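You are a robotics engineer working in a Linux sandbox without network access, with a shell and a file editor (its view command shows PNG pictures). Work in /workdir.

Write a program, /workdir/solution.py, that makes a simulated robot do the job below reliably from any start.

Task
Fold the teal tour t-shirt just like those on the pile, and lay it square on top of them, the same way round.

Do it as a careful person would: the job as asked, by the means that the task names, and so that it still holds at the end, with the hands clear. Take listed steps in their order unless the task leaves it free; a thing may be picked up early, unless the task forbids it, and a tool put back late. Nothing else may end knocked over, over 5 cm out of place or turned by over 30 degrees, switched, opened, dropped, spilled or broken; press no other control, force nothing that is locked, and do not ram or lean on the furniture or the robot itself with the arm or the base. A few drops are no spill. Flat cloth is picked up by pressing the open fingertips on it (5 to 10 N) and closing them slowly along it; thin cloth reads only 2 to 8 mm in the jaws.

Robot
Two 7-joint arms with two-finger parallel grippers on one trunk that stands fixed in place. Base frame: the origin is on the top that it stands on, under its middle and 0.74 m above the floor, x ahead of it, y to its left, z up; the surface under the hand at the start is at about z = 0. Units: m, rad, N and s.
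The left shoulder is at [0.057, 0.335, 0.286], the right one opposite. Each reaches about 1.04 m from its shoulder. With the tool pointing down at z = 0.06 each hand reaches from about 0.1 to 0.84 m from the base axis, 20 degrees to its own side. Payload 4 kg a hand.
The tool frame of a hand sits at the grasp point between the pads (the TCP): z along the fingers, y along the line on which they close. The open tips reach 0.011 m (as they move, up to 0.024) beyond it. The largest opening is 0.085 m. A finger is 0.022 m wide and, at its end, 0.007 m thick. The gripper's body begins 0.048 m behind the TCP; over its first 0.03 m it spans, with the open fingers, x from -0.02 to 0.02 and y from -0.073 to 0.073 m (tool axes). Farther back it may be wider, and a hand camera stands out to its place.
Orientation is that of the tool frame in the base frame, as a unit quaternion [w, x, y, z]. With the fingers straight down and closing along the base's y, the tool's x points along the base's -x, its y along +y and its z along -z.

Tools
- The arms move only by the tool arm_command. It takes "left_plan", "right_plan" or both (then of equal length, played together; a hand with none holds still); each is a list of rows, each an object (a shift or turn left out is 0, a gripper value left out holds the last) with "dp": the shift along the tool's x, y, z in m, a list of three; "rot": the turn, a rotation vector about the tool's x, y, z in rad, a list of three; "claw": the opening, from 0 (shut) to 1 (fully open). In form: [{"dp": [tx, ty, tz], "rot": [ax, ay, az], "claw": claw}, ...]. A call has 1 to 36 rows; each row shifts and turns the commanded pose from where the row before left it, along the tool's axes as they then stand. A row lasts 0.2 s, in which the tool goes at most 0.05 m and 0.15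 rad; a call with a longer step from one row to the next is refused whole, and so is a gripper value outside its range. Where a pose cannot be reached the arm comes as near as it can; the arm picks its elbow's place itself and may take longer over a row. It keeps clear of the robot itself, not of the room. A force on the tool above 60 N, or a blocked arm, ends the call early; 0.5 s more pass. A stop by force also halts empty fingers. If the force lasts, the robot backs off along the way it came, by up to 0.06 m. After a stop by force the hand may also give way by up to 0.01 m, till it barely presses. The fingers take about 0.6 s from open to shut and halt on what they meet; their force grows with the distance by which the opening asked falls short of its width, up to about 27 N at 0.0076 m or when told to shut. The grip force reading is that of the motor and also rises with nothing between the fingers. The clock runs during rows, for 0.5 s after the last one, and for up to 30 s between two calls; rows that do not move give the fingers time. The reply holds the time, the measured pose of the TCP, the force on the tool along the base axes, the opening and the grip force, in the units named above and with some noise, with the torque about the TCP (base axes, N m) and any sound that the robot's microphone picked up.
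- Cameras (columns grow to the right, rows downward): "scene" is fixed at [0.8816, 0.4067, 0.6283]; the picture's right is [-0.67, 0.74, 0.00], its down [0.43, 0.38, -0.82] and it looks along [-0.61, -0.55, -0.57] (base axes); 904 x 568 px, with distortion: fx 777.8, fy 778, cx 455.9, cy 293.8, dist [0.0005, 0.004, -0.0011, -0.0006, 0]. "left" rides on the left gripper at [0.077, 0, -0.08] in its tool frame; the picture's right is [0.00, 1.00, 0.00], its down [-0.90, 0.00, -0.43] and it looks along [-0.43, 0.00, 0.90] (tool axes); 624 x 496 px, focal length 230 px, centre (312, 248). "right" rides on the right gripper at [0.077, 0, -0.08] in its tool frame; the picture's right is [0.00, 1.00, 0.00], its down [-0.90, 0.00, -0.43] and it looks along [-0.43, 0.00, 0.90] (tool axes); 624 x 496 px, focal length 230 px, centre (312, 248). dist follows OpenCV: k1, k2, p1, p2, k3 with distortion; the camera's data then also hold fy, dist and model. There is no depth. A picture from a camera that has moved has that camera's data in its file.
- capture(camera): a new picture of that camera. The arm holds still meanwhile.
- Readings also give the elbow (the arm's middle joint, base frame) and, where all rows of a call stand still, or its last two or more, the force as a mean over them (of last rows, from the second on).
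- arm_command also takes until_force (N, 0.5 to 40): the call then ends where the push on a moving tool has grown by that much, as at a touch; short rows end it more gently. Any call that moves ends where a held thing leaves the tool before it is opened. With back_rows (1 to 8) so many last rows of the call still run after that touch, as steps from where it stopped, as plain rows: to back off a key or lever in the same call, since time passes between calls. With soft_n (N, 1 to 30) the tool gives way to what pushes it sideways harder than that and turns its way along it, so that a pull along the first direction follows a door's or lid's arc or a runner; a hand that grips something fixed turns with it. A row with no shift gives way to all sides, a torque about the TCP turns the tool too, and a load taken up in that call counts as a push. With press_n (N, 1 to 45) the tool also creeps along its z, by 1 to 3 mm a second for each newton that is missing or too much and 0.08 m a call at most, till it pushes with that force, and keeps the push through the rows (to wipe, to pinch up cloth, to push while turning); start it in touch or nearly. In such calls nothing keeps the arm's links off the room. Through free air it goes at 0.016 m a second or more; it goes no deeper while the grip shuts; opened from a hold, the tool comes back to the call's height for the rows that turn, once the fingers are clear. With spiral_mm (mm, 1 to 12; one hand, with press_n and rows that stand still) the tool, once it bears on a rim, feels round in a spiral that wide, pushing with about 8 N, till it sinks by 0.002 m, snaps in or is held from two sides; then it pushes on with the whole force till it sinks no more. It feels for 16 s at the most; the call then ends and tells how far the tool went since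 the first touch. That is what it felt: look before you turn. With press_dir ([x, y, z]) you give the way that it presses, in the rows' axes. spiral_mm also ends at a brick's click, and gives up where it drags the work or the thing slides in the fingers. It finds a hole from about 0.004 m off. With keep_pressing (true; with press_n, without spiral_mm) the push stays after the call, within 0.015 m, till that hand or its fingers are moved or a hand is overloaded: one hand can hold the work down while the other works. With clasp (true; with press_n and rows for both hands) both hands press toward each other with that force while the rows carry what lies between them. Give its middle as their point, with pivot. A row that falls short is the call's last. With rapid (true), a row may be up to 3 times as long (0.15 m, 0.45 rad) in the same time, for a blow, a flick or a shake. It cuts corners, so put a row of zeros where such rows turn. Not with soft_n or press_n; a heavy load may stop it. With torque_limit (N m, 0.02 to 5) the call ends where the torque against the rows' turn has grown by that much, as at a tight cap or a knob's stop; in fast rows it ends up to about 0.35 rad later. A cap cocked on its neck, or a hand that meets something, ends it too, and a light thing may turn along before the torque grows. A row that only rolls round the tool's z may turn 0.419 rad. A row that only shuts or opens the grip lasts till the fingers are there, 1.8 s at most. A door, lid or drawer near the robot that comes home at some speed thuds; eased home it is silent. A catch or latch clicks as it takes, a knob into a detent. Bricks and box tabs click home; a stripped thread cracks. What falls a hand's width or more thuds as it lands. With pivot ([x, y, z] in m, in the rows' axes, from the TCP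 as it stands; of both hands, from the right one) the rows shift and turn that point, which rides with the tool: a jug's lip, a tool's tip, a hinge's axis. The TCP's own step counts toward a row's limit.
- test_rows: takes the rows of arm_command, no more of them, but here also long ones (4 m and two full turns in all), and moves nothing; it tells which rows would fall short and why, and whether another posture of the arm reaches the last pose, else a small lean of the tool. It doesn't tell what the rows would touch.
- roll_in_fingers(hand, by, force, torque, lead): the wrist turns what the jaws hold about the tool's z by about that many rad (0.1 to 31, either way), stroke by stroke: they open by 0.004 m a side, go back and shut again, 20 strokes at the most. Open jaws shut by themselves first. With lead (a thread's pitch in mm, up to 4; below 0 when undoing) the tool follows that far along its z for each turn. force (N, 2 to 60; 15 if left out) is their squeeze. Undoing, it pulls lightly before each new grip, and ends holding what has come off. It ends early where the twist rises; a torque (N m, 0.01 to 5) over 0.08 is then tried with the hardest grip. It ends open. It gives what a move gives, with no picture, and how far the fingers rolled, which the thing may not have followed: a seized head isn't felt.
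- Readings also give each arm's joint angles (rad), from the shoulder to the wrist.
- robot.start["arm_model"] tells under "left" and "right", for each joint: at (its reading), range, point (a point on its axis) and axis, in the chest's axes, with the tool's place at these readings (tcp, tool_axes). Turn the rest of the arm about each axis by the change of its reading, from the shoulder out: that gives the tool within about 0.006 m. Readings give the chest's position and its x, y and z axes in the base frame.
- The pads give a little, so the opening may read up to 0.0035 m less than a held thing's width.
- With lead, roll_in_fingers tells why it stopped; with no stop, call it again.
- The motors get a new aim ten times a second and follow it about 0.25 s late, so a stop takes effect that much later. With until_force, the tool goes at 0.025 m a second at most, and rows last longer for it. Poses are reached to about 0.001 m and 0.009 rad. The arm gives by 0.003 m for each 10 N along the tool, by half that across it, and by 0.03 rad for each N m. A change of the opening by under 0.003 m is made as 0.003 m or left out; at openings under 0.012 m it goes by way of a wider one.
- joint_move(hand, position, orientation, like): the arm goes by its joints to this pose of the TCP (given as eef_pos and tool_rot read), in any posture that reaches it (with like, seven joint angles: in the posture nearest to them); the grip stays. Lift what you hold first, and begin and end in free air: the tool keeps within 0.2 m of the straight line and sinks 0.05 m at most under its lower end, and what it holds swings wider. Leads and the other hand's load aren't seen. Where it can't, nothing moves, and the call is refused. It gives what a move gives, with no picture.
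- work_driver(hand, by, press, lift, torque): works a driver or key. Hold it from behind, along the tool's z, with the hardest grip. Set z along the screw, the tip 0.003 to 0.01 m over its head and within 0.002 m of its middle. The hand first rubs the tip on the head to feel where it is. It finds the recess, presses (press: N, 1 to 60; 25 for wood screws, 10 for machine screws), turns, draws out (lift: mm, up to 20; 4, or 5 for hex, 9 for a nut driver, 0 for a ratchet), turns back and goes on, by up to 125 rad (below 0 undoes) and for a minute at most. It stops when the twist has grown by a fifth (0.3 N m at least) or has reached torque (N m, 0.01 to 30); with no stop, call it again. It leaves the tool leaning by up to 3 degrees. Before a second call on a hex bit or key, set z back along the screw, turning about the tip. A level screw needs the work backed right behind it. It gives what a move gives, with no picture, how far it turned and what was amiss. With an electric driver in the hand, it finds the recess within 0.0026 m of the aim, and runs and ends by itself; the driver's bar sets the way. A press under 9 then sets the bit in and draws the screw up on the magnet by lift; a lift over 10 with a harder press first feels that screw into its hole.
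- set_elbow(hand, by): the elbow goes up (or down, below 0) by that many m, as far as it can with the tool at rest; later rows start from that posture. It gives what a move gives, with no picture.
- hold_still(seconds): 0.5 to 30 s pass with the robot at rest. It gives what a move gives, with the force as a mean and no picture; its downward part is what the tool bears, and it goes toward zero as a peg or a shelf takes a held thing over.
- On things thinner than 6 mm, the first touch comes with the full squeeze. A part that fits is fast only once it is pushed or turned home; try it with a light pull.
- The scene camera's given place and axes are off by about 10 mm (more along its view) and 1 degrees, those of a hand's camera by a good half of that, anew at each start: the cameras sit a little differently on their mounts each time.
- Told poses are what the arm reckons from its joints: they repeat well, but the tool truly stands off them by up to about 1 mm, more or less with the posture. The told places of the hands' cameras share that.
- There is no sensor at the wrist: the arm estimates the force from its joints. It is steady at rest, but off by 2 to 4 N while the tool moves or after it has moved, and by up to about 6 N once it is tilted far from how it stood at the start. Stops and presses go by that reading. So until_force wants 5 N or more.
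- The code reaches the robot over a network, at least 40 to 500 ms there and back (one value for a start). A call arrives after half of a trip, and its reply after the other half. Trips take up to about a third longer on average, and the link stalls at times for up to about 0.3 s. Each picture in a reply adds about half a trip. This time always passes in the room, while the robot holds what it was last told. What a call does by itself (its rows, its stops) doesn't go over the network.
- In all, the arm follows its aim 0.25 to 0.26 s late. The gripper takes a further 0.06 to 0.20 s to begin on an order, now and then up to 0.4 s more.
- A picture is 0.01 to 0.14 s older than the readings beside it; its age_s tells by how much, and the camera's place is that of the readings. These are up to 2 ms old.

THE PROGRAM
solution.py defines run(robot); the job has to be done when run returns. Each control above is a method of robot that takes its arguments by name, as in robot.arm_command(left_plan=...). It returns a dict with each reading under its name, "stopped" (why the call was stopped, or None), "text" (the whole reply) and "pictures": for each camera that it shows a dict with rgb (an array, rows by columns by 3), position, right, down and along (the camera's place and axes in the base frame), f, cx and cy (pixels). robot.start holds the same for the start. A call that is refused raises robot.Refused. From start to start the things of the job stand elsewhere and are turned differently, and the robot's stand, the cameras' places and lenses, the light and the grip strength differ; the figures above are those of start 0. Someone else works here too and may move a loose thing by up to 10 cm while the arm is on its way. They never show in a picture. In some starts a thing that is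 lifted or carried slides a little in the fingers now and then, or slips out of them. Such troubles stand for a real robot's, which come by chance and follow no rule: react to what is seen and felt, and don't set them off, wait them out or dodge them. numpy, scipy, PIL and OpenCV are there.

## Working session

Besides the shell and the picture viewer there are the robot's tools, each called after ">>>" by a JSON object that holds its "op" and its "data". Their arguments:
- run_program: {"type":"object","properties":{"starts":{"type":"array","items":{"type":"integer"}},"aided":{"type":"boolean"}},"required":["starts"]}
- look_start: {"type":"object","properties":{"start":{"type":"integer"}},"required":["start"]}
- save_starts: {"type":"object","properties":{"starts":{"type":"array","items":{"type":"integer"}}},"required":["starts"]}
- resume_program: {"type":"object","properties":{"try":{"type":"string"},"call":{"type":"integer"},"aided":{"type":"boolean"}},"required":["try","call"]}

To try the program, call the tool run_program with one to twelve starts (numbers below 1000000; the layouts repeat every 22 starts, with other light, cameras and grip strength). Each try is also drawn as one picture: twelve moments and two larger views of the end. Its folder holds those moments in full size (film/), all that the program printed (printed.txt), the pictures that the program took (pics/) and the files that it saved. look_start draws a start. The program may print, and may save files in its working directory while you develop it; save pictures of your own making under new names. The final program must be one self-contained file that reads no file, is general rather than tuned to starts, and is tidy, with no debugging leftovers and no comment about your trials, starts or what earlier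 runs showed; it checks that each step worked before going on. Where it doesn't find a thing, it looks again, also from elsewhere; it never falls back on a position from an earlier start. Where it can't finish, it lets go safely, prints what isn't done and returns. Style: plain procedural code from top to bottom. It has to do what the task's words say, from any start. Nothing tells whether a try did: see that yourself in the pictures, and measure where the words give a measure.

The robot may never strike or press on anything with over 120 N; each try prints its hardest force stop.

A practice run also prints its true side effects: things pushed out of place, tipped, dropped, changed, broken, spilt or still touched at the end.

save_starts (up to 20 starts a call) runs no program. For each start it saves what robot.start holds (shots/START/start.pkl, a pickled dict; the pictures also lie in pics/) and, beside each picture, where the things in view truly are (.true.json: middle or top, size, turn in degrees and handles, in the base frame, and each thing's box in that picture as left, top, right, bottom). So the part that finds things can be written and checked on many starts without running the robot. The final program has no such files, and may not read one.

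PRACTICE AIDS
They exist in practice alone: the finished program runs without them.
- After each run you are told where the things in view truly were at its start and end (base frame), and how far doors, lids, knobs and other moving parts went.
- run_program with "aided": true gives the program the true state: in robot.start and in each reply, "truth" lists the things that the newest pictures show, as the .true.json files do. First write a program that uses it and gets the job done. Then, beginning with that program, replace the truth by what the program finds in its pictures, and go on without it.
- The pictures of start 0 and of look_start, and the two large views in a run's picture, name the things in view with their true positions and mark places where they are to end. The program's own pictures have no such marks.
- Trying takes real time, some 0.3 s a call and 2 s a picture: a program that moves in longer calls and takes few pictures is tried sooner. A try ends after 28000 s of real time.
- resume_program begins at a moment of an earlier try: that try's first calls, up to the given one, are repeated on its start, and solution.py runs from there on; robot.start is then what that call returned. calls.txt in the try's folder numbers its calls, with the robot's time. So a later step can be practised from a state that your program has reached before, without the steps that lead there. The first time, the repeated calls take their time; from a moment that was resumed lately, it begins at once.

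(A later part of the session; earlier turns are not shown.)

View /workdir/pics/s.png

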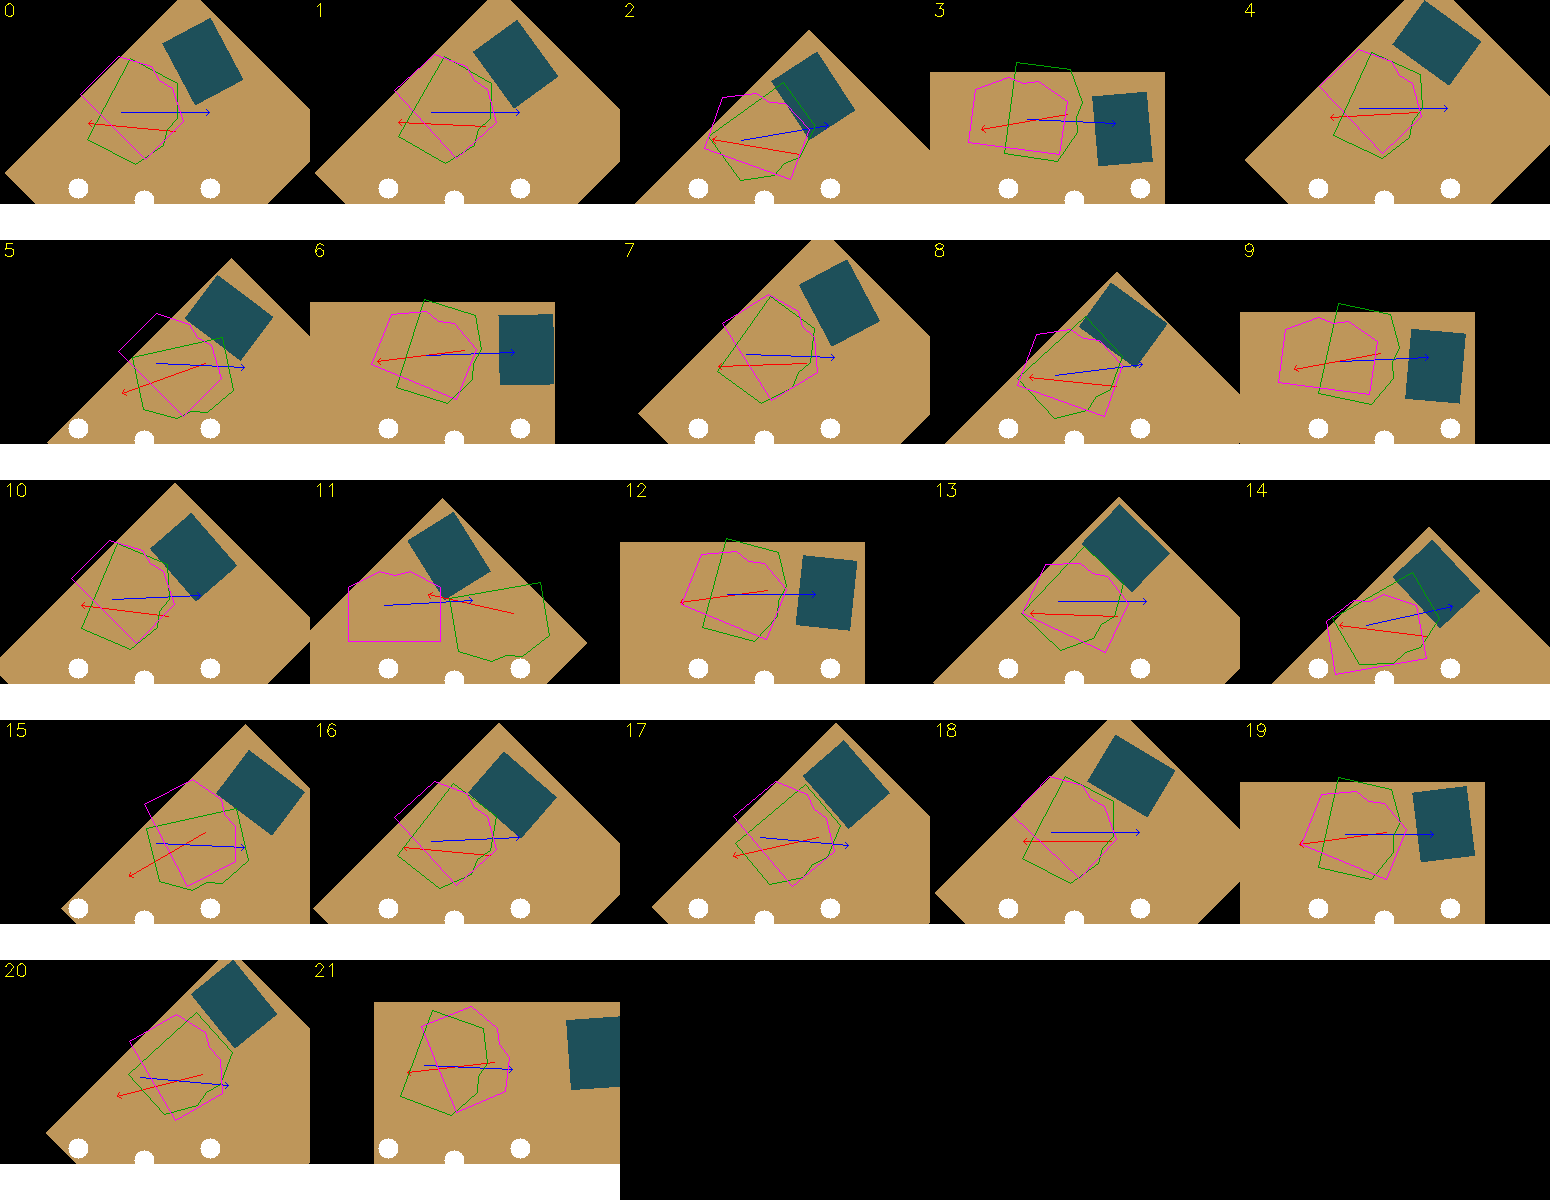

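View /workdir/pics/s2.png

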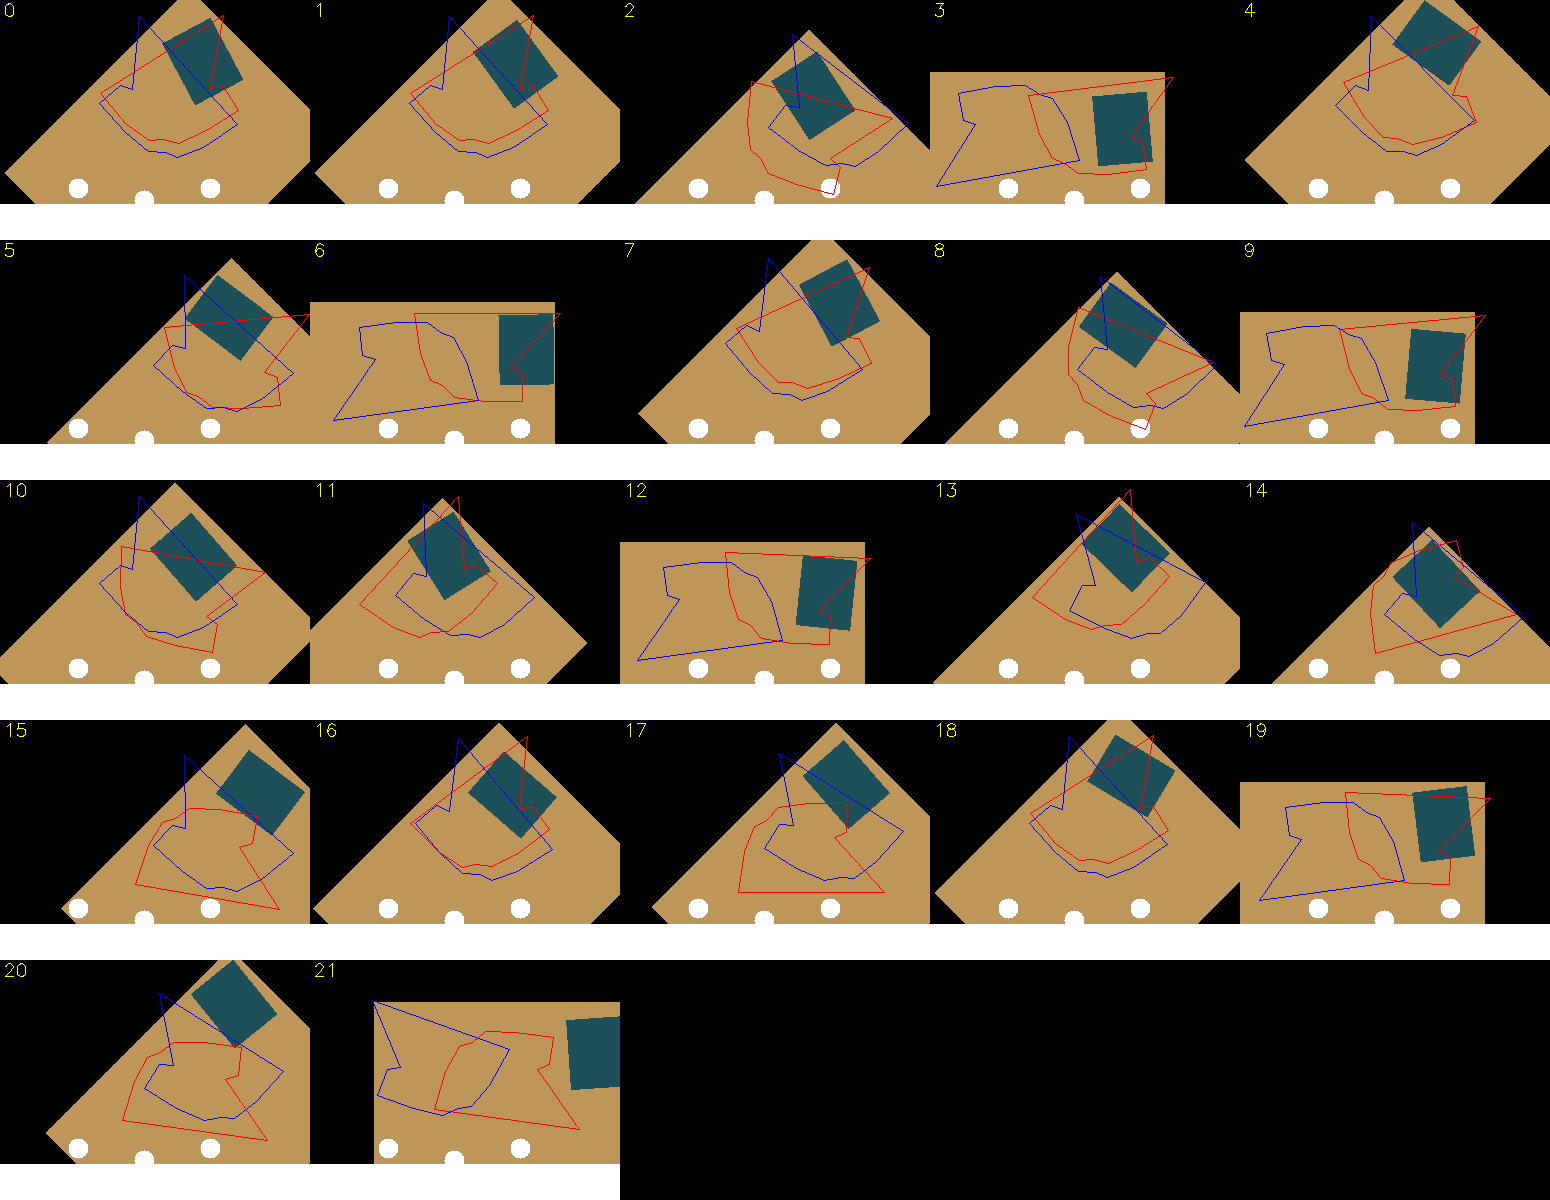

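```bash
cd /workdir; grep -n -A40 "FRAME jap" runs/014_start175/log.txt | grep -v "     [QL]" | cut -c1-230; ls runs/014_start175/pics | tail -40; ls runs/014_start175/film; tail -30 runs/014_start175/calls.txt | cut -c1-100
```

```text
306:  FRAME jap rms 0.0088 [0.568, -0.327, 1.823, 0.654, 2.885, 0.99] print ([0.554, -0.33], np.float64(1.731)) u -0.099 0.225 v -0.003 0.682 truth [[0.094, 0.669], [0.154, 0.65], [-0.069, 0.119], [0.069, 0.137], [-0.013, 0.015]] 
307-jump wall 2045 t 278.3  | l [0.648, -0.252, 0.157] F[-1, 2, 0] g0.0851 | r [0.36, -0.25, 0.5] F[2, 0, 1] g0.0851
309-     T [[0.354, 0.316, 0.002], [0.298, 0.288, 0.002], [0.603, -0.201, 0.012], [0.463, -0.205, 0.001]] [0.564, -0.313, 0.002] 0.44 0.036
311-jump wall 2047 t 281.7  | l [0.648, -0.252, 0.158] F[0, 2, 0] g0.0851 | r [0.44, -0.285, 0.15] F[1, 0, 3] g0.0851
313-     T [[0.354, 0.316, 0.002], [0.298, 0.288, 0.002], [0.603, -0.201, 0.012], [0.463, -0.205, 0.001]] [0.564, -0.313, 0.002] 0.44 0.036
315-over/3 wall 2051 t 282.9  | l [0.647, -0.252, 0.021] F[-1, 1, 1] g0.0403 | r [0.439, -0.285, 0.013] F[1, 2, 3] g0.0396
317-     T [[0.354, 0.316, 0.002], [0.298, 0.288, 0.002], [0.603, -0.201, 0.012], [0.463, -0.205, 0.001]] [0.564, -0.313, 0.002] 0.44 0.036
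318-pinch/10 wall 2075 t 285.5  | l [0.648, -0.251, 0.01] F[0, 0, 2] g0.0000 | r [0.442, -0.285, 0.005] F[2, 0, 6] g0.0022
320-     T [[0.356, 0.315, 0.002], [0.3, 0.286, 0.002], [0.603, -0.203, 0.011], [0.463, -0.206, 0.001]] [0.563, -0.316, 0.002] 0.44 0.035
321-over/5 wall 2089 t 287.1  | l [0.648, -0.253, 0.019] F[0, 1, 0] g0.0503 | r [0.442, -0.285, 0.005] F[2, 0, 6] g0.0022
323-     T [[0.356, 0.315, 0.002], [0.3, 0.286, 0.002], [0.603, -0.203, 0.011], [0.463, -0.206, 0.001]] [0.563, -0.316, 0.002] 0.44 0.035
324-pinch/7 wall 2112 t 289.6  | l [0.647, -0.252, 0.01] F[0, 0, 2] g0.0000 | r [0.442, -0.285, 0.005] F[2, 0, 6] g0.0022
326-     T [[0.359, 0.312, 0.002], [0.303, 0.284, 0.002], [0.603, -0.207, 0.011], [0.463, -0.207, 0.001]] [0.56, -0.32, 0.002] 0.44 0.034
327-over/7 wall 2131 t 291.6  | l [0.648, -0.252, 0.019] F[-1, 1, 1] g0.0503 | r [0.442, -0.285, 0.005] F[2, 0, 6] g0.0022
329-     T [[0.359, 0.312, 0.002], [0.303, 0.284, 0.002], [0.603, -0.207, 0.011], [0.463, -0.207, 0.001]] [0.56, -0.32, 0.002] 0.44 0.034
330-pinch/7 wall 2155 t 294.3  | l [0.647, -0.251, 0.009] F[0, 0, 2] g0.0000 | r [0.442, -0.285, 0.005] F[2, 0, 6] g0.0022
332-     T [[0.359, 0.312, 0.002], [0.303, 0.283, 0.002], [0.603, -0.208, 0.011], [0.463, -0.207, 0.001]] [0.559, -0.321, 0.002] 0.44 0.034
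333-  PINCH FAILED
334-hoist/12 wall 2184 t 298.1  | l [0.608, -0.004, 0.679] F[0, 1, 1] g0.0000 | r [0.403, -0.039, 0.678] F[0, 2, -1] g0.0022
336-     T [[0.463, 0.059, 0.003], [0.334, -0.024, 0.076], [0.365, -0.014, 0.445], [0.515, -0.023, 0.253]] [0.403, -0.1, 0.551] 0.09 0.692
337-carry/14 wall 2203 t 301.4  | l [0.613, 0.056, 0.623] F[-1, 0, 1] g0.0000 | r [0.543, -0.141, 0.623] F[-1, 2, 0] g0.0019
339-     T [[0.48, 0.032, 0.018], [0.436, -0.138, 0.026], [0.487, -0.13, 0.398], [0.61, -0.064, 0.193]] [0.585, -0.187, 0.499] 0.11 0.636
340-lay/23 wall 2264 t 307.0  | l [0.598, 0.058, 0.018] F[-1, 1, 1] g0.0000 | r [0.528, -0.137, 0.022] F[-2, 2, 11] g0.0022
342-     T [[0.495, 0.027, 0.011], [0.468, -0.154, 0.005], [0.329, -0.077, 0.059], [0.545, -0.044, 0.031]] [0.418, -0.117, 0.041] 0.16 0.077
343-open/5 wall 2284 t 308.6  | l [0.617, 0.052, 0.068] F[-1, 1, 1] g0.0400 | r [0.546, -0.145, 0.069] F[1, 1, 1] g0.0403
345-     T [[0.494, 0.03, 0.014], [0.46, -0.152, 0.008], [0.31, -0.071, 0.048], [0.535, -0.04, 0.029]] [0.403, -0.114, 0.042] 0.17 0.085
346-up/1 wall 2290 t 309.9  | l [0.618, 0.051, 0.17] F[0, 1, 2] g0.0851 | r [0.546, -0.143, 0.17] F[2, 0, 2] g0.0851
083_left.json
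083_left.png
100_left.json
100_left.png
101_right.json
101_right.png
117_left.json
117_left.png
118_right.json
118_right.png
126_left.json
126_left.png
127_right.json
127_right.png
128_scene.json
128_scene.png
135_left.json
135_left.png
136_right.json
136_right.png
148_left.json
148_left.png
149_right.json
149_right.png
150_scene.json
150_scene.png
156_left.json
156_left.png
157_right.json
157_right.png
170_left.json
170_left.png
171_right.json
171_right.png
172_scene.json
172_scene.png
178_left.json
178_left.png
179_right.json
179_right.png
00_0s.png
01_32s.png
02_59s.png
03_77s.png
04_96s.png
05_121s.png
06_149s.png
07_187s.png
08_223s.png
09_259s.png
10_318s.png
11_362s.png
117 301.5 s capture
118 301.6 s capture
119 301.7 s capture
120 307.0 s arm_command
121 308.6 s arm_command
122 309.9 s arm_command
123 313.9 s joint_move
124 317.5 s joint_move
125 317.5 s capture
126 317.6 s capture
127 321.1 s joint_move
128 324.1 s joint_move
129 325.8 s arm_command
130 328.3 s arm_command
131 329.9 s arm_command
132 337.5 s arm_command
133 339.4 s arm_command
134 342.1 s arm_command
135 344.1 s arm_command
136 347.6 s arm_command
137 347.6 s capture
138 347.7 s capture
139 347.9 s capture
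140 350.0 s arm_command
141 351.6 s arm_command
142 352.9 s arm_command
143 357.6 s joint_move
144 362.2 s joint_move
145 362.3 s capture
146 362.4 s capture
```

```bash
cd /workdir; grep -n -A60 "FRAME jap" runs/014_start87/log.txt | grep -v "     [QL]" | cut -c1-200 | head -50; ls runs/014_start87/pics | grep png | tail -22; ls runs/014_start87/film
```

```text
230:  FRAME jap rms 0.0052 [0.338, -0.33, 1.038, 0.952, 1.358, 1.006] print ([0.334, -0.319], np.float64(1.159)) u -0.129 0.172 v -0.013 0.670 truth [[0.061, 0.618], [0.053, 0.637], [-0.058, 0.117], [
231-jump wall 1774 t 230.0  | l [0.375, 0.062, 0.15] F[2, -2, -2] g0.0853 | r [0.36, -0.25, 0.5] F[0, 0, -1] g0.0853
233-     T [[0.526, 0.272, 0.002], [0.541, 0.286, 0.002], [0.434, -0.235, 0.018], [0.37, -0.185, 0.001]] [0.355, -0.323, 0.002] 0.44 0.048
235-jump wall 1776 t 233.1  | l [0.375, 0.062, 0.15] F[2, -1, -2] g0.0853 | r [0.586, -0.03, 0.15] F[-1, -2, -1] g0.0850
237-     T [[0.526, 0.272, 0.002], [0.541, 0.286, 0.002], [0.434, -0.235, 0.018], [0.37, -0.185, 0.001]] [0.355, -0.323, 0.002] 0.44 0.048
239-over/3 wall 1784 t 234.8  | l [0.375, 0.063, 0.012] F[1, -1, -1] g0.0400 | r [0.586, -0.031, 0.013] F[0, -1, 0] g0.0400
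241-     T [[0.526, 0.272, 0.002], [0.541, 0.286, 0.002], [0.434, -0.235, 0.018], [0.37, -0.185, 0.001]] [0.355, -0.323, 0.002] 0.44 0.048
242-pinch/10 wall 1821 t 238.0  | l [0.376, 0.061, 0.004] F[0, -1, -1] g0.0025 | r [0.585, -0.03, 0.003] F[-1, -1, 3] g0.0032
244-     T [[0.529, 0.259, 0.002], [0.542, 0.271, 0.003], [0.442, -0.229, 0.017], [0.37, -0.185, 0.001]] [0.367, -0.321, 0.002] 0.43 0.046
245-over/5 wall 1833 t 239.6  | l [0.374, 0.063, 0.01] F[0, -2, 0] g0.0500 | r [0.586, -0.031, 0.011] F[0, -1, 0] g0.0504
247-     T [[0.529, 0.259, 0.002], [0.542, 0.271, 0.002], [0.442, -0.229, 0.017], [0.37, -0.185, 0.001]] [0.367, -0.321, 0.002] 0.43 0.047
248-pinch/7 wall 1905 t 247.2  | l [0.376, 0.061, 0.003] F[0, -2, 1] g0.0040 | r [0.585, -0.03, 0.003] F[-1, -2, 1] g0.0040
250-     T [[0.53, 0.25, 0.002], [0.541, 0.26, 0.003], [0.453, -0.221, 0.016], [0.37, -0.183, 0.001]] [0.381, -0.316, 0.002] 0.42 0.044
251-hoist/7 wall 1937 t 249.9  | l [0.297, -0.122, 0.425] F[1, 0, 0] g0.0040 | r [0.504, -0.215, 0.423] F[0, -1, -2] g0.0040
253-     T [[0.557, -0.216, 0.133], [0.36, -0.128, 0.146], [0.368, -0.201, 0.123], [0.471, -0.209, 0.137]] [0.403, -0.289, 0.042] 0.12 0.449
254-carry/14 wall 1966 t 253.4  | l [0.224, 0.035, 0.39] F[0, -1, -1] g0.0040 | r [0.302, -0.178, 0.39] F[1, -1, -1] g0.0036
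256-     T [[0.353, -0.219, 0.1], [0.278, -0.001, 0.111], [0.24, -0.051, 0.083], [0.304, -0.149, 0.101]] [0.202, -0.143, 0.002] 0.11 0.414
257-lay/14 wall 2013 t 257.7  | l [0.58, 0.164, 0.019] F[-1, -1, 0] g0.0040 | r [0.658, -0.05, 0.019] F[-1, -2, -1] g0.0036
259-     T [[0.43, -0.192, 0.002], [0.375, 0.038, 0.001], [0.312, -0.007, 0.015], [0.388, -0.112, 0.007]] [0.262, -0.12, 0.012] 0.34 0.053
260-open/5 wall 2026 t 259.5  | l [0.599, 0.171, 0.069] F[1, 0, -1] g0.0400 | r [0.676, -0.043, 0.069] F[0, -1, 0] g0.0396
262-     T [[0.43, -0.192, 0.002], [0.375, 0.038, 0.001], [0.311, -0.007, 0.013], [0.388, -0.112, 0.007]] [0.261, -0.121, 0.01] 0.34 0.052
263-up/1 wall 2027 t 260.9  | l [0.598, 0.17, 0.17] F[0, -1, 1] g0.0853 | r [0.676, -0.042, 0.171] F[-1, -2, 0] g0.0853
265-     T [[0.43, -0.192, 0.002], [0.375, 0.038, 0.001], [0.311, -0.007, 0.013], [0.388, -0.112, 0.007]] [0.261, -0.121, 0.01] 0.34 0.052
266-jump wall 2031 t 266.0  | l [0.36, 0.15, 0.5] F[2, -1, 0] g0.0853 | r [0.676, -0.042, 0.17] F[-1, -2, 0] g0.0853
268-     T [[0.43, -0.192, 0.002], [0.375, 0.038, 0.001], [0.311, -0.007, 0.013], [0.388, -0.112, 0.007]] [0.261, -0.121, 0.01] 0.34 0.052
270-jump wall 2034 t 270.9  | l [0.36, 0.15, 0.5] F[2, -1, 0] g0.0853 | r [0.36, -0.249, 0.5] F[0, 1, -1] g0.0853
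272-     T [[0.43, -0.192, 0.002], [0.375, 0.038, 0.001], [0.311, -0.007, 0.013], [0.388, -0.112, 0.007]] [0.261, -0.121, 0.01] 0.34 0.052
274-  FRAME mid rms 0.0075 [0.294, -0.174, 0.818, 0.799, 0.598, 0.577] print ([0.301, -0.086], np.float64(0.476)) u -0.183 0.152 v -0.048 0.385 truth [[-0.154, 0.066], [0.076, 0.122], [0.065, 0.045], 
275-jump wall 2040 t 274.9  | l [0.362, 0.07, 0.153] F[0, 0, -1] g0.0853 | r [0.36, -0.249, 0.5] F[0, 1, -1] g0.0853
277-     T [[0.43, -0.192, 0.002], [0.375, 0.038, 0.001], [0.311, -0.007, 0.013], [0.388, -0.112, 0.007]] [0.261, -0.121, 0.01] 0.34 0.052
279-jump wall 2044 t 281.0  | l [0.362, 0.069, 0.153] F[0, 0, -1] g0.0853 | r [0.462, -0.126, 0.153] F[0, -1, 1] g0.0853
281-     T [[0.43, -0.192, 0.002], [0.375, 0.038, 0.001], [0.311, -0.007, 0.013], [0.388, -0.112, 0.007]] [0.261, -0.121, 0.01] 0.34 0.052
283-over/3 wall 2053 t 282.7  | l [0.361, 0.069, 0.016] F[0, -2, -1] g0.0400 | r [0.463, -0.127, 0.016] F[0, 0, 1] g0.0403
285-     T [[0.43, -0.193, 0.002], [0.375, 0.038, 0.001], [0.312, -0.007, 0.013], [0.387, -0.112, 0.007]] [0.264, -0.119, 0.013] 0.34 0.045
286-pinch/10 wall 2094 t 285.9  | l [0.363, 0.069, 0.007] F[-1, 0, 2] g0.0068 | r [0.463, -0.126, 0.011] F[-2, -3, 13] g0.0025
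288-     T [[0.433, -0.19, 0.002], [0.376, 0.037, 0.001], [0.317, 0.003, 0.016], [0.39, -0.11, 0.006]] [0.281, -0.102, 0.019] 0.32 0.048
289-over/5 wall 2115 t 287.5  | l [0.363, 0.069, 0.007] F[-1, 0, 2] g0.0068 | r [0.462, -0.126, 0.01] F[-1, -1, 4] g0.0508
026_right.png
039_left.png
051_right.png
069_left.png
070_right.png
087_left.png
088_right.png
100_left.png
101_right.png
102_scene.png
109_left.png
110_right.png
121_left.png
122_right.png
123_scene.png
130_left.png
131_right.png
142_left.png
143_right.png
144_scene.png
150_left.png
151_right.png
00_0s.png
01_32s.png
02_54s.png
03_75s.png
04_96s.png
05_114s.png
06_146s.png
07_180s.png
08_207s.png
09_247s.png
10_286s.png
11_317s.png
```

```bash
cd /workdir; for s in 44 54 60 46 57 63 53; do echo == $s; grep -v "^     Q" runs/015_start$s/log.txt | grep -A1 "^   PILE " | grep -v "^--" | cut -c1-150 | paste - - | cut -c1-190| head -24; done
```

```text
== 44
   PILE [0.694, -0.292, 0.049] 118.0	== survey
   PILE [0.698, -0.294, 0.049] 119.0	51 lay<lay_between /18 w844 t 132.9  | l [0.898, 0.007, 0.009] F[-5, -2, 2] g0.0068 | r [0.396, -0.448, 0.012] F[2, 3, 1] g0.0042
   PILE [0.711, -0.298, 0.049] 122.0	76 lay<lay_between /18 w1386 t 208.1  | l [0.91, 0.015, 0.011] F[-5, -4, 2] g0.0042 | r [0.381, -0.459, 0.011] F[2, 5, 4] g0.0072
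   PILE [0.711, -0.299, 0.049] 122.0	77 let_go<lay /7 w1417 t 210.9  | l [0.926, 0.006, 0.102] F[1, -1, 1] g0.0851 | r [0.393, -0.478, 0.1] F[0, 0, 0] g0.0851
   PILE [0.711, -0.298, 0.049] 122.0	98 lay<lay_between /17 w1739 t 272.9  | l [0.534, 0.212, 0.012] F[2, -4, 0] g0.0034 | r [0.918, -0.396, 0.033] F[-6, 0, 1] g0.0030
== 54
   PILE [0.616, -0.246, 0.049] 131.0	== survey
   PILE [0.626, -0.246, 0.049] 132.0	51 lay<lay_between /17 w826 t 144.4  | l [0.665, 0.113, 0.01] F[-2, -2, 2] g0.0067 | r [0.54, -0.605, 0.009] F[-3, 2, 1] g0.0036
   PILE [0.627, -0.247, 0.049] 132.0	52 let_go<lay /7 w848 t 146.6  | l [0.685, 0.112, 0.101] F[1, 0, -2] g0.0852 | r [0.559, -0.609, 0.1] F[-1, 0, -1] g0.0852
   PILE [0.63, -0.254, 0.049] 134.0	65 let_go<lay /7 w1146 t 192.6  | l [0.175, 0.037, 0.102] F[0, 0, 0] g0.0852 | r [0.528, -0.13, 0.137] F[0, -1, 0] g0.0852
== 60
   PILE [0.627, -0.29, 0.049] 139.0	== survey
   PILE [0.628, -0.29, 0.049] 140.0	51 lay<lay_between /18 w876 t 131.1  | l [0.671, 0.049, 0.011] F[-3, -1, 1] g0.0076 | r [0.446, -0.65, 0.01] F[-2, 6, 3] g0.0046
   PILE [0.636, -0.303, 0.049] 137.0	73 lay<lay_between /18 w1314 t 191.4  | l [0.904, -0.024, 0.009] F[-2, 0, 0] g0.0030 | r [0.353, -0.486, 0.011] F[0, 7, 4] g0.0023
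== 46
   PILE [0.524, -0.243, 0.049] 123.0	== survey
== 57
   PILE [0.66, -0.256, 0.049] 136.0	== survey
== 63
   PILE [0.481, -0.296, 0.049] 97.0	== survey
== 53
   PILE [0.371, -0.255, 0.049] 85.0	== survey
```

```bash
cd /workdir; grep -v "^     Q" runs/015_start54/log.txt | cut -c1-170 | grep -v SAVE
```

```text
   PILE [0.616, -0.246, 0.049] 131.0
== survey
1 travel<survey r w3 t 3.6  | l [0.496, 0.385, 0.262] F[0, 0, 0] g0.0852 | r [0.45, -0.27, 0.38] F[0, 0, 0] g0.0852
2 travel<survey l w13 t 15.3  | l [0.45, 0.169, 0.38] F[-1, 0, 0] g0.0852 | r [0.45, -0.27, 0.38] F[0, -1, 0] g0.0852
5 travel<survey l w22 t 24.0  | l [0.5, 0.12, 0.3] F[-1, -1, 0] g0.0852 | r [0.45, -0.27, 0.38] F[0, -1, 0] g0.0852
6 travel<survey r w30 t 32.1  | l [0.5, 0.12, 0.3] F[-1, -1, 0] g0.0852 | r [0.499, -0.22, 0.3] F[-2, -1, -1] g0.0852
9 travel<survey r w36 t 36.9  | l [0.5, 0.12, 0.3] F[-1, -1, 0] g0.0852 | r [0.38, -0.5, 0.5] F[0, 0, 0] g0.0852
10 travel<survey l w39 t 40.9  | l [0.38, 0.4, 0.5] F[0, -1, -1] g0.0852 | r [0.38, -0.5, 0.499] F[0, 0, 0] g0.0852
13 travel<survey l w45 t 44.2  | l [0.42, 0.15, 0.52] F[0, 1, 0] g0.0852 | r [0.38, -0.5, 0.499] F[0, 0, 0] g0.0852
14 travel<survey r w47 t 46.9  | l [0.42, 0.15, 0.52] F[0, 1, 0] g0.0852 | r [0.42, -0.249, 0.52] F[-1, -1, 0] g0.0852
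17 travel<survey r w55 t 49.5  | l [0.42, 0.15, 0.52] F[0, 1, 0] g0.0852 | r [0.3, -0.29, 0.6] F[0, -1, 0] g0.0852
18 travel<survey l w57 t 51.4  | l [0.3, 0.19, 0.6] F[-1, 0, 0] g0.0852 | r [0.3, -0.29, 0.6] F[0, -1, 0] g0.0852
21 travel<over_pile l w70 t 58.1  | l [0.3, 0.62, 0.45] F[0, 0, 0] g0.0852 | r [0.3, -0.29, 0.6] F[0, -1, 0] g0.0852
22 travel<view_from r w74 t 60.2  | l [0.3, 0.62, 0.45] F[0, 0, 0] g0.0852 | r [0.503, -0.269, 0.45] F[1, -1, 1] g0.0852
  PILEFIT [0.613, -0.245] 131.8 [0.273, 0.358, 0.055] margins [0.067, 0.079, 0.045, 0.019, 0.025, 0.015]
== pick_up
24 travel<look r w81 t 64.6  | l [0.3, 0.62, 0.45] F[0, 0, 0] g0.0852 | r [0.391, -0.168, 0.5] F[0, -1, 1] g0.0852
25 travel<look l w85 t 68.4  | l [0.391, 0.231, 0.5] F[0, 0, -1] g0.0852 | r [0.391, -0.168, 0.5] F[0, -1, 1] g0.0852
28 travel<pick_up l w93 t 73.2  | l [0.3, 0.62, 0.45] F[1, -2, -1] g0.0852 | r [0.391, -0.169, 0.5] F[0, -1, 1] g0.0852
29 travel<pinch r w97 t 76.5  | l [0.3, 0.62, 0.45] F[1, -2, -1] g0.0852 | r [0.386, -0.052, 0.142] F[0, -1, -1] g0.0852
30 pinch<take /2 w99 t 77.8  | l [0.3, 0.62, 0.45] F[1, -2, 0] g0.0852 | r [0.387, -0.052, 0.068] F[-1, 0, 1] g0.0451
31 pinch<take /16 w142 t 81.8  | l [0.3, 0.62, 0.45] F[1, -2, -1] g0.0852 | r [0.388, -0.051, 0.004] F[0, -1, 6] g0.0065
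== hang
32 hang<spread /19 w234 t 86.8  | l [0.3, 0.62, 0.45] F[1, -2, 0] g0.0852 | r [0.401, 0.219, 0.814] F[0, -1, -3] g0.0053
33 hang<spread /14 w293 t 90.5  | l [0.3, 0.62, 0.45] F[1, -2, 0] g0.0852 | r [0.428, -0.263, 0.338] F[-1, 0, -2] g0.0048
34 travel<view_from l w341 t 95.1  | l [0.319, 0.168, 0.36] F[0, 0, -1] g0.0852 | r [0.428, -0.263, 0.339] F[-1, 0, -2] g0.0048
36 travel<pinch l w371 t 98.0  | l [0.314, 0.085, 0.142] F[0, -1, 1] g0.0852 | r [0.428, -0.263, 0.339] F[-1, -1, -2] g0.0048
37 pinch<take /2 w381 t 99.1  | l [0.314, 0.085, 0.068] F[-1, 1, 1] g0.0451 | r [0.428, -0.263, 0.339] F[-1, -1, -2] g0.0048
38 pinch<take /16 w419 t 103.1  | l [0.315, 0.084, 0.002] F[0, -1, 3] g0.0060 | r [0.428, -0.263, 0.339] F[-1, -1, -2] g0.0048
  END WIDTH 0.063
== hang
39 hang<spread /7 w459 t 106.0  | l [0.315, 0.084, 0.002] F[0, -1, 4] g0.0060 | r [0.301, -0.619, 0.451] F[-1, -1, -2] g0.0847
40 hang<spread /19 w522 t 111.2  | l [0.306, -0.186, 0.819] F[0, 0, -3] g0.0060 | r [0.301, -0.619, 0.45] F[-1, -1, -2] g0.0847
41 hang<spread /13 w562 t 115.3  | l [0.372, 0.29, 0.439] F[0, 0, 0] g0.0055 | r [0.301, -0.619, 0.45] F[-1, -1, -2] g0.0847
42 travel<view_from r w588 t 118.7  | l [0.372, 0.29, 0.439] F[0, -1, 0] g0.0055 | r [0.258, -0.145, 0.36] F[0, -2, 1] g0.0847
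44 travel<pinch r w635 t 124.9  | l [0.372, 0.29, 0.439] F[0, 0, -1] g0.0055 | r [0.417, -0.183, 0.143] F[0, 0, 0] g0.0847
45 pinch<take /2 w644 t 126.0  | l [0.372, 0.29, 0.439] F[0, 0, -1] g0.0055 | r [0.415, -0.183, 0.066] F[-1, -2, -1] g0.0449
46 pinch<take /16 w683 t 129.9  | l [0.372, 0.29, 0.439] F[0, 0, -1] g0.0055 | r [0.419, -0.182, 0.004] F[0, -2, 4] g0.0067
  END WIDTH 0.052
== lay_between
47 lay_between<spread /6 w713 t 132.8  | l [0.372, 0.29, 0.42] F[1, -1, 0] g0.0060 | r [0.419, -0.183, 0.418] F[-1, 1, 0] g0.0036
48 glide<lay_between /10 w738 t 135.5  | l [0.413, 0.113, 0.549] F[0, 0, -1] g0.0060 | r [0.302, -0.521, 0.55] F[1, -1, 0] g0.0036
49 lay_between<spread /3 w759 t 138.1  | l [0.421, 0.159, 0.549] F[0, -3, -2] g0.0060 | r [0.294, -0.566, 0.55] F[-1, -1, 0] g0.0036
50 glide<lay /7 w778 t 140.3  | l [0.214, 0.195, 0.5] F[0, -2, -1] g0.0060 | r [0.086, -0.528, 0.5] F[0, -1, -1] g0.0036
   PILE [0.626, -0.246, 0.049] 132.0
51 lay<lay_between /17 w826 t 144.4  | l [0.665, 0.113, 0.01] F[-2, -2, 2] g0.0067 | r [0.54, -0.605, 0.009] F[-3, 2, 1] g0.0036
   PILE [0.627, -0.247, 0.049] 132.0
52 let_go<lay /7 w848 t 146.6  | l [0.685, 0.112, 0.101] F[1, 0, -2] g0.0852 | r [0.559, -0.609, 0.1] F[-1, 0, -1] g0.0852
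  LINE left [0.603, -0.247, 0.0, 1.396, 0.735] side -1
53 travel<look /1 w861 t 147.6  | l [0.685, 0.111, 0.185] F[0, 0, -1] g0.0852 | r [0.559, -0.61, 0.184] F[0, -1, 1] g0.0852
54 travel<look l w866 t 151.4  | l [0.326, -0.012, 0.5] F[1, -1, -1] g0.0852 | r [0.559, -0.609, 0.185] F[0, -1, 1] g0.0852
55 travel<look r w870 t 154.8  | l [0.326, -0.012, 0.5] F[1, -1, -1] g0.0852 | r [0.327, -0.412, 0.5] F[0, -1, 0] g0.0852
  COLLAR 0.0022 [0.312, 0.033, -0.963, 0.513, 0.555, 0.965]
  SPREAD side 1
== halve
58 travel<pinch l w881 t 166.5  | l [0.511, 0.073, 0.144] F[-1, -1, 1] g0.0852 | r [0.326, -0.412, 0.5] F[0, -1, 0] g0.0852
59 travel<pinch r w884 t 170.3  | l [0.511, 0.073, 0.144] F[-1, -1, 1] g0.0852 | r [0.21, -0.142, 0.144] F[1, -2, 0] g0.0852
60 pinch<lift_line /2 w886 t 172.0  | l [0.512, 0.073, 0.068] F[0, 0, -1] g0.0403 | r [0.21, -0.143, 0.069] F[0, -1, -1] g0.0396
61 pinch<lift_line /16 w915 t 175.9  | l [0.511, 0.072, 0.002] F[1, -1, 2] g0.0053 | r [0.212, -0.142, 0.003] F[-1, -1, 6] g0.0053
62 glide<lift_line /16 w989 t 180.3  | l [0.636, -0.082, 0.679] F[-3, -2, -1] g0.0048 | r [0.321, -0.311, 0.678] F[2, -2, -2] g0.0048
63 glide<lay /16 w1031 t 184.8  | l [0.215, 0.126, 0.627] F[1, -1, -2] g0.0029 | r [0.565, -0.043, 0.629] F[-2, -1, 0] g0.0031
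64 lay<halve /22 w1129 t 190.0  | l [0.184, 0.055, 0.013] F[2, 0, 0] g0.0029 | r [0.535, -0.112, 0.047] F[-2, 0, 1] g0.0031
   PILE [0.63, -0.254, 0.049] 134.0
65 let_go<lay /7 w1146 t 192.6  | l [0.175, 0.037, 0.102] F[0, 0, 0] g0.0852 | r [0.528, -0.13, 0.137] F[0, -1, 0] g0.0852
66 travel<over_pile /1 w1147 t 193.7  | l [0.175, 0.036, 0.186] F[1, 0, 0] g0.0852 | r [0.528, -0.13, 0.137] F[0, -1, 0] g0.0852
67 travel<over_pile l w1153 t 199.6  | l [0.3, 0.621, 0.45] F[2, -1, 0] g0.0852 | r [0.528, -0.13, 0.137] F[0, -1, 0] g0.0852
68 travel<view_from /1 w1154 t 200.5  | l [0.3, 0.62, 0.45] F[2, -1, 0] g0.0852 | r [0.527, -0.13, 0.185] F[1, 0, 0] g0.0852
69 travel<view_from r w1163 t 209.2  | l [0.3, 0.62, 0.45] F[2, -1, 0] g0.0852 | r [0.509, -0.264, 0.45] F[-2, -1, -1] g0.0852
  PILEFIT [0.624, -0.245] 134.4 [0.29, 0.351, 0.055] margins [0.068, 0.079, 0.045, 0.019, 0.023, 0.016]
71 travel<look r w1170 t 213.7  | l [0.3, 0.62, 0.45] F[2, -1, 0] g0.0852 | r [0.317, -0.143, 0.5] F[0, -1, 1] g0.0852
72 travel<look l w1175 t 217.5  | l [0.317, 0.257, 0.5] F[1, 0, 0] g0.0852 | r [0.317, -0.143, 0.5] F[0, -1, 1] g0.0852
75 travel<over_pile l w1182 t 222.2  | l [0.3, 0.62, 0.449] F[1, -1, 0] g0.0852 | r [0.317, -0.143, 0.5] F[0, -1, 1] g0.0852
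76 travel<view_from r w1185 t 224.9  | l [0.3, 0.62, 0.45] F[1, -1, 1] g0.0852 | r [0.522, -0.262, 0.45] F[0, -2, -2] g0.0852
  PILEFIT [0.624, -0.245] 134.6 [0.29, 0.352, 0.055] margins [0.068, 0.079, 0.045, 0.019, 0.023, 0.016]
  PRINT [0.311, -0.094] 59.5 u [-0.255, 0.273] vmin 0.005 L [0.348, 0.359, 0.367] top [0.033, 0.007, 0.025, 0.014, 0.048] truth [[-0.238, 0.202], [0.154, 0.134], [0.203, 
== stack
78 travel<pinch l w1190 t 229.5  | l [0.354, 0.264, 0.144] F[2, 0, -1] g0.0852 | r [0.522, -0.262, 0.45] F[0, -2, -2] g0.0852
79 travel<pinch r w1193 t 232.9  | l [0.354, 0.265, 0.144] F[2, 0, 0] g0.0852 | r [0.245, 0.081, 0.143] F[0, -3, 0] g0.0852
80 pinch<lift_line /2 w1194 t 234.5  | l [0.354, 0.265, 0.068] F[0, 0, -1] g0.0403 | r [0.245, 0.081, 0.069] F[-1, -1, 1] g0.0403
81 pinch<lift_line /16 w1239 t 238.5  | l [0.356, 0.264, 0.004] F[-1, -2, 12] g0.0067 | r [0.247, 0.083, 0.006] F[2, -2, 13] g0.0065
82 glide<lift_line /15 w1300 t 242.7  | l [0.571, 0.138, 0.576] F[-1, -1, -2] g0.0031 | r [0.466, -0.042, 0.574] F[0, 2, -2] g0.0041
83 glide<lay /10 w1329 t 245.6  | l [0.741, -0.143, 0.554] F[-1, 0, -2] g0.0031 | r [0.59, -0.292, 0.555] F[-1, -2, -3] g0.0036
84 lay<stack /18 w1387 t 250.0  | l [0.645, -0.041, 0.076] F[1, -2, 1] g0.0031 | r [0.49, -0.191, 0.075] F[0, -2, 0] g0.0036
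85 let_go<lay /7 w1409 t 252.6  | l [0.63, -0.027, 0.166] F[0, -1, 0] g0.0852 | r [0.477, -0.177, 0.166] F[-1, -1, 0] g0.0852
86 travel<over_pile l w1414 t 257.2  | l [0.299, 0.62, 0.45] F[0, -1, 0] g0.0852 | r [0.477, -0.177, 0.165] F[-1, -1, 0] g0.0852
87 travel<view_from r w1416 t 259.9  | l [0.3, 0.619, 0.45] F[1, -1, 0] g0.0852 | r [0.522, -0.262, 0.45] F[0, 0, -1] g0.0852
  RESULT sun [0.004, 0.181] turn -3.8
  RESULT out 0.075 {'corners': [[-0.126, 0.417], [0.129, 0.349], [0.134, 0.079], [-0.132, 0.08]], 'own_corners': [[0.016, 0.297], [-0.06, 0.381], [-0.046, 0.138], [0.008,
== check
89 travel<over_pile l w1418 t 261.2  | l [0.3, 0.62, 0.45] F[0, -1, 0] g0.0852 | r [0.522, -0.262, 0.45] F[0, 0, -1] g0.0852
90 travel<view_from r w1419 t 262.2  | l [0.3, 0.62, 0.45] F[0, -1, 0] g0.0852 | r [0.522, -0.262, 0.45] F[0, 0, -1] g0.0852
  MISHAP check cloth sticks out beside the pile
92 travel<withdraw r w1423 t 266.2  | l [0.3, 0.619, 0.45] F[1, -1, 0] g0.0852 | r [0.3, -0.62, 0.45] F[0, -1, 0] g0.0852
93 travel<withdraw l w1424 t 267.1  | l [0.3, 0.619, 0.45] F[1, -1, 0] g0.0852 | r [0.3, -0.62, 0.45] F[0, -1, 0] g0.0852
```

```bash
cd /workdir; cat dev/kin.py; grep -h "TEXT" runs/01[45]_*/log.txt | cut -c1-260 | sort | uniq -c | sort -rn | head -20; grep -B3 -h "ERR" runs/015_*/log.txt | grep -v "^--" | cut -c1-170 | grep -v "     Q" | grep -B1 ERR | grep -v "^--" | paste - - | awk '{print}' | cut -c1-200 | grep -v "hang<" | head -40
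```

```text
import numpy as np, pickle
from scipy.spatial.transform import Rotation as Rot
def skew(a): return np.array([[0,-a[2],a[1]],[a[2],0,-a[0]],[-a[1],a[0],0]])
class Arm:
    def __init__(s,m,chest):
        s.q0=np.array(m['at']); s.lim=np.array(m['range']); s.P=np.array(m['point'])+chest
        s.A=np.array(m['axis'],float); s.A/=np.linalg.norm(s.A,axis=1)[:,None]
        s.K=[skew(a) for a in s.A]; s.K2=[k@k for k in s.K]
        s.tcp=np.array(m['tcp'])+chest; s.R0=Rot.from_matrix(np.array(m['tool_axes']).T).as_matrix(); s.q=s.q0.copy()
    def fk(s,q):
        R=np.eye(3); t=np.zeros(3); P=np.zeros((7,3)); A=np.zeros((7,3))
        for i in range(7):
            P[i]=R@s.P[i]+t; A[i]=R@s.A[i]; d=q[i]-s.q0[i]
            R=R@(np.eye(3)+np.sin(d)*s.K[i]+(1-np.cos(d))*s.K2[i]); t=P[i]-R@s.P[i]
        return R@s.tcp+t,R@s.R0,P,A
    def ik(s,p,R,q,it=12):
        q=q.copy()
        for k in range(it):
            t,Q,P,A=s.fk(q); E=R@Q.T
            w=Rot.from_matrix(E).as_rotvec(); e=np.r_[p-t,0.3*w]
            if np.abs(e).max()<2e-4 and k>0: break
            J=np.vstack([np.cross(A,t-P).T,0.3*A.T])
            m=np.minimum(q-s.lim[:,0],s.lim[:,1]-q); mid=s.lim.mean(1)
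            Ji=J.T@np.linalg.inv(J@J.T+1e-4*np.eye(6)); dq=Ji@e
            W=np.where((dq*(q-mid)>0),np.clip(m/0.15,0.001,1),1); Jw=J*W
            Ji=W[:,None]*(Jw.T@np.linalg.inv(Jw@Jw.T+1e-4*np.eye(6))); dq=Ji@e
            if k==0:
                g=-0.05*np.sign(q-mid)*np.clip(0.5-m,0,1); g[2]+=-0.02*np.sin(q[2]); dq+=g-Ji@(J@g)
            q=np.clip(q+dq*min(1,0.25/(np.abs(dq).max()+1e-9)),s.lim[:,0],s.lim[:,1])
        t,Q,P,A=s.fk(q)
        return q,np.linalg.norm(p-t),Rot.from_matrix(R@Q.T).magnitude()
def segd(a,b,c,d):
    t=np.linspace(0,1,9)[:,None]; return np.linalg.norm((a+(b-a)*t)[:,None]-(c+(d-c)*t)[None],axis=2).min()
class Mock:
    class Refused(Exception): pass
    def __init__(s,i):
        import json
        s.start=pickle.load(open(f'/workdir/shots/{i}/start.pkl','rb')); s.t=0
        s.arm={h:Arm(s.start['arm_model'][h],np.array(s.start['chest position'])) for h in ('left','right')}
        s.truth=[t for c in ('right','left','scene') for t in json.load(open(f'/workdir/shots/{i}/pics/000_{c}.true.json'))['things']]
        s.start['truth']=s.truth; s.gap={'left':.085,'right':.085}
    def reply(s):
        r={'time':round(s.t,1),'stopped':None,'text':'','pictures':{},'truth':s.truth}
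        for h,a in s.arm.items():
            p,R,P,A=a.fk(a.q); q=Rot.from_matrix(R).as_quat()
            r.update({h+'_eef_pos':[round(float(v),4) for v in p],h+'_tool_rot':[q[3],q[0],q[1],q[2]],h+'_finger_gap':s.gap[h],h+'_contact_force':[0,0,0],h+'_joint angles':[round(float(v),2) for v in a.q],h+'_elbow':list(P[3])})
        return r
    def arm_command(s,left_plan=None,right_plan=None,rapid=False,**kw):
        plans={h:p for h,p in (('left',left_plan),('right',right_plan)) if p}; n=len(list(plans.values())[0]); assert n<=36
        cur={h:s.arm[h].fk(s.arm[h].q)[:2] for h in plans}; worst={h:(0,0) for h in plans}; gap=9; low=9; post=9
        for i in range(n):
            for h in plans:
                row=plans[h][i]; dp=np.array(row.get('dp',[0,0,0])); w=np.array(row.get('rot',[0,0,0])); k=3 if rapid else 1
                assert np.linalg.norm(dp)<=0.05*k and np.linalg.norm(w)<=0.15*k,(dp,w)
                p,R=cur[h]; cur[h]=(p+R@dp,R@Rot.from_rotvec(w).as_matrix())
                a=s.arm[h]; a.q,e,f=a.ik(*cur[h],a.q); worst[h]=(max(worst[h][0],e),max(worst[h][1],f))
                if 'claw' in row: s.gap[h]=max(0.004,0.085*row['claw'])
            L=[]
            for h,a in s.arm.items():
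                p,R,P,A=a.fk(a.q); L.append([P[1],P[3],P[5],p-0.08*R[:,2]]); low=min(low,P[3][2],P[5][2])
                post=min(post,*[segd(L[-1][j],L[-1][j+1],np.zeros(3),np.array([0,0,1.2])) for j in range(3)])
            gap=min(gap,*[segd(L[0][j],L[0][j+1],L[1][k],L[1][k+1]) for j in range(3) for k in range(3)])
        s.t+=0.2*n+0.8
        if max(w[0] for w in worst.values())>0.003 or max(w[1] for w in worst.values())>0.03 or gap<0.13 or low<0.07 or post<0.1: s.flag=True; print('   !!!! ',{h:np.round(w,3) for h,w in worst.items()},'gap %.2f low %.2f post %.2f'%(gap,low,post))
        return s.reply()
    def capture(s,camera):
        s.t+=0.3; return {'pictures':{camera:s.start['pictures'][camera]},'truth':s.truth}
    def hold_still(s,seconds): s.t+=seconds+0.3; return s.reply()
    def joint_move(s,hand,position,orientation,like=None):
        a=s.arm[hand]; o=orientation; R=Rot.from_quat([o[1],o[2],o[3],o[0]]).as_matrix()
        q,e,f=a.ik(np.array(position),R,np.clip(np.array(like),a.lim[:,0],a.lim[:,1]),40)
        if e>0.003 or f>0.03: print('   !!!! refused',hand,np.round(position,2),e,f); raise s.Refused('no')
        s.t+=2+np.abs(q-a.q).max()/0.4; a.q=q; return s.reply()
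      1    TEXT time: 350.2 left_eef_pos: [0.2402, 0.0294, 0.573] left_tool_rot: [0.087, 0.969, -0.212, 0.091] left_contact_force: [0.7, -0.9, 0.3] left_wrist_torque: [0.18, -0.24, -0.04] left_finger_gap: 0.0052 left_grip_force: 2.7 left_joint angles: [0.925, 0.017, -
      1    TEXT time: 282.0 left_eef_pos: [0.2529, 0.0196, 0.5724] left_tool_rot: [0.079, 0.939, -0.319, 0.104] left_contact_force: [-0.1, -1.7, 1.0] left_wrist_torque: [0.12, -0.24, -0.08] left_finger_gap: 0.0061 left_grip_force: 6.6 left_joint angles: [1.11, 0.038, 
      1    TEXT time: 266.2 left_eef_pos: [0.3155, 0.0908, 0.5714] left_tool_rot: [0.109, 0.967, 0.219, 0.065] left_contact_force: [0.5, -3.1, -1.4] left_wrist_torque: [0.21, -0.08, -0.06] left_finger_gap: 0.0034 left_grip_force: 38.6 left_joint angles: [0.878, 0.007,
31 pinch<take /17 w180 t 74.6  | l [0.3, 0.62, 0.45] F[0, -1, 0] g0.0851 | r [0.631, 0.042, 0.011] F[-1, -2, 12] g0.0084	   ERR [0.0, 0.011]
   TEXT time: 266.2 left_eef_pos: [0.3155, 0.0908, 0.5714] left_tool_rot: [0.109, 0.967, 0.219, 0.065] left_contact_force: [0.5, -3.1, -1.4] left_wrist_torque: [0.21, -0.	   ERR [0.001, 0.019]
31 pinch<take /17 w154 t 70.4  | l [0.3, 0.62, 0.45] F[2, 0, 1] g0.0852 | r [0.592, 0.073, 0.01] F[-2, 3, 13] g0.0080	   ERR [0.0, 0.01]
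31 pinch<take /16 w202 t 82.2  | l [0.3, 0.62, 0.451] F[1, -1, 0] g0.0853 | r [0.34, 0.093, 0.009] F[2, 2, 16] g0.0084	   ERR [0.0, 0.009]
31 pinch<take /17 w164 t 73.4  | l [0.3, 0.62, 0.45] F[2, -1, -2] g0.0852 | r [0.58, 0.075, 0.009] F[-2, -2, 12] g0.0088	   ERR [0.0, 0.009]
31 pinch<take /16 w154 t 71.4  | l [0.3, 0.62, 0.45] F[0, 0, 0] g0.0851 | r [0.599, -0.034, 0.01] F[0, 5, 14] g0.0084	   ERR [0.0, 0.011]
31 pinch<take /17 w180 t 81.9  | l [0.3, 0.62, 0.45] F[0, 0, 2] g0.0853 | r [0.528, -0.008, 0.009] F[-1, -1, 15] g0.0065	   ERR [0.0, 0.009]
79 glide<lift_line /15 w1366 t 239.2  | l [0.602, 0.166, 0.575] F[-2, 0, 1] g0.0029 | r [0.523, -0.049, 0.572] F[-3, 0, 0] g0.0029	   ERR [0.006, 0.01]
34 pinch<take /16 w193 t 89.4  | l [0.3, 0.62, 0.45] F[-3, -2, 0] g0.0853 | r [0.44, 0.09, 0.009] F[2, -1, 14] g0.0093	   ERR [0.0, 0.009]
   TEXT time: 282.0 left_eef_pos: [0.2529, 0.0196, 0.5724] left_tool_rot: [0.079, 0.939, -0.319, 0.104] left_contact_force: [-0.1, -1.7, 1.0] left_wrist_torque: [0.12, -0	   ERR [0.017, 0.027]
31 pinch<take /16 w168 t 70.9  | l [0.3, 0.62, 0.45] F[1, -1, -1] g0.0851 | r [0.598, 0.112, 0.01] F[2, 7, 12] g0.0072	   ERR [0.0, 0.011]
```

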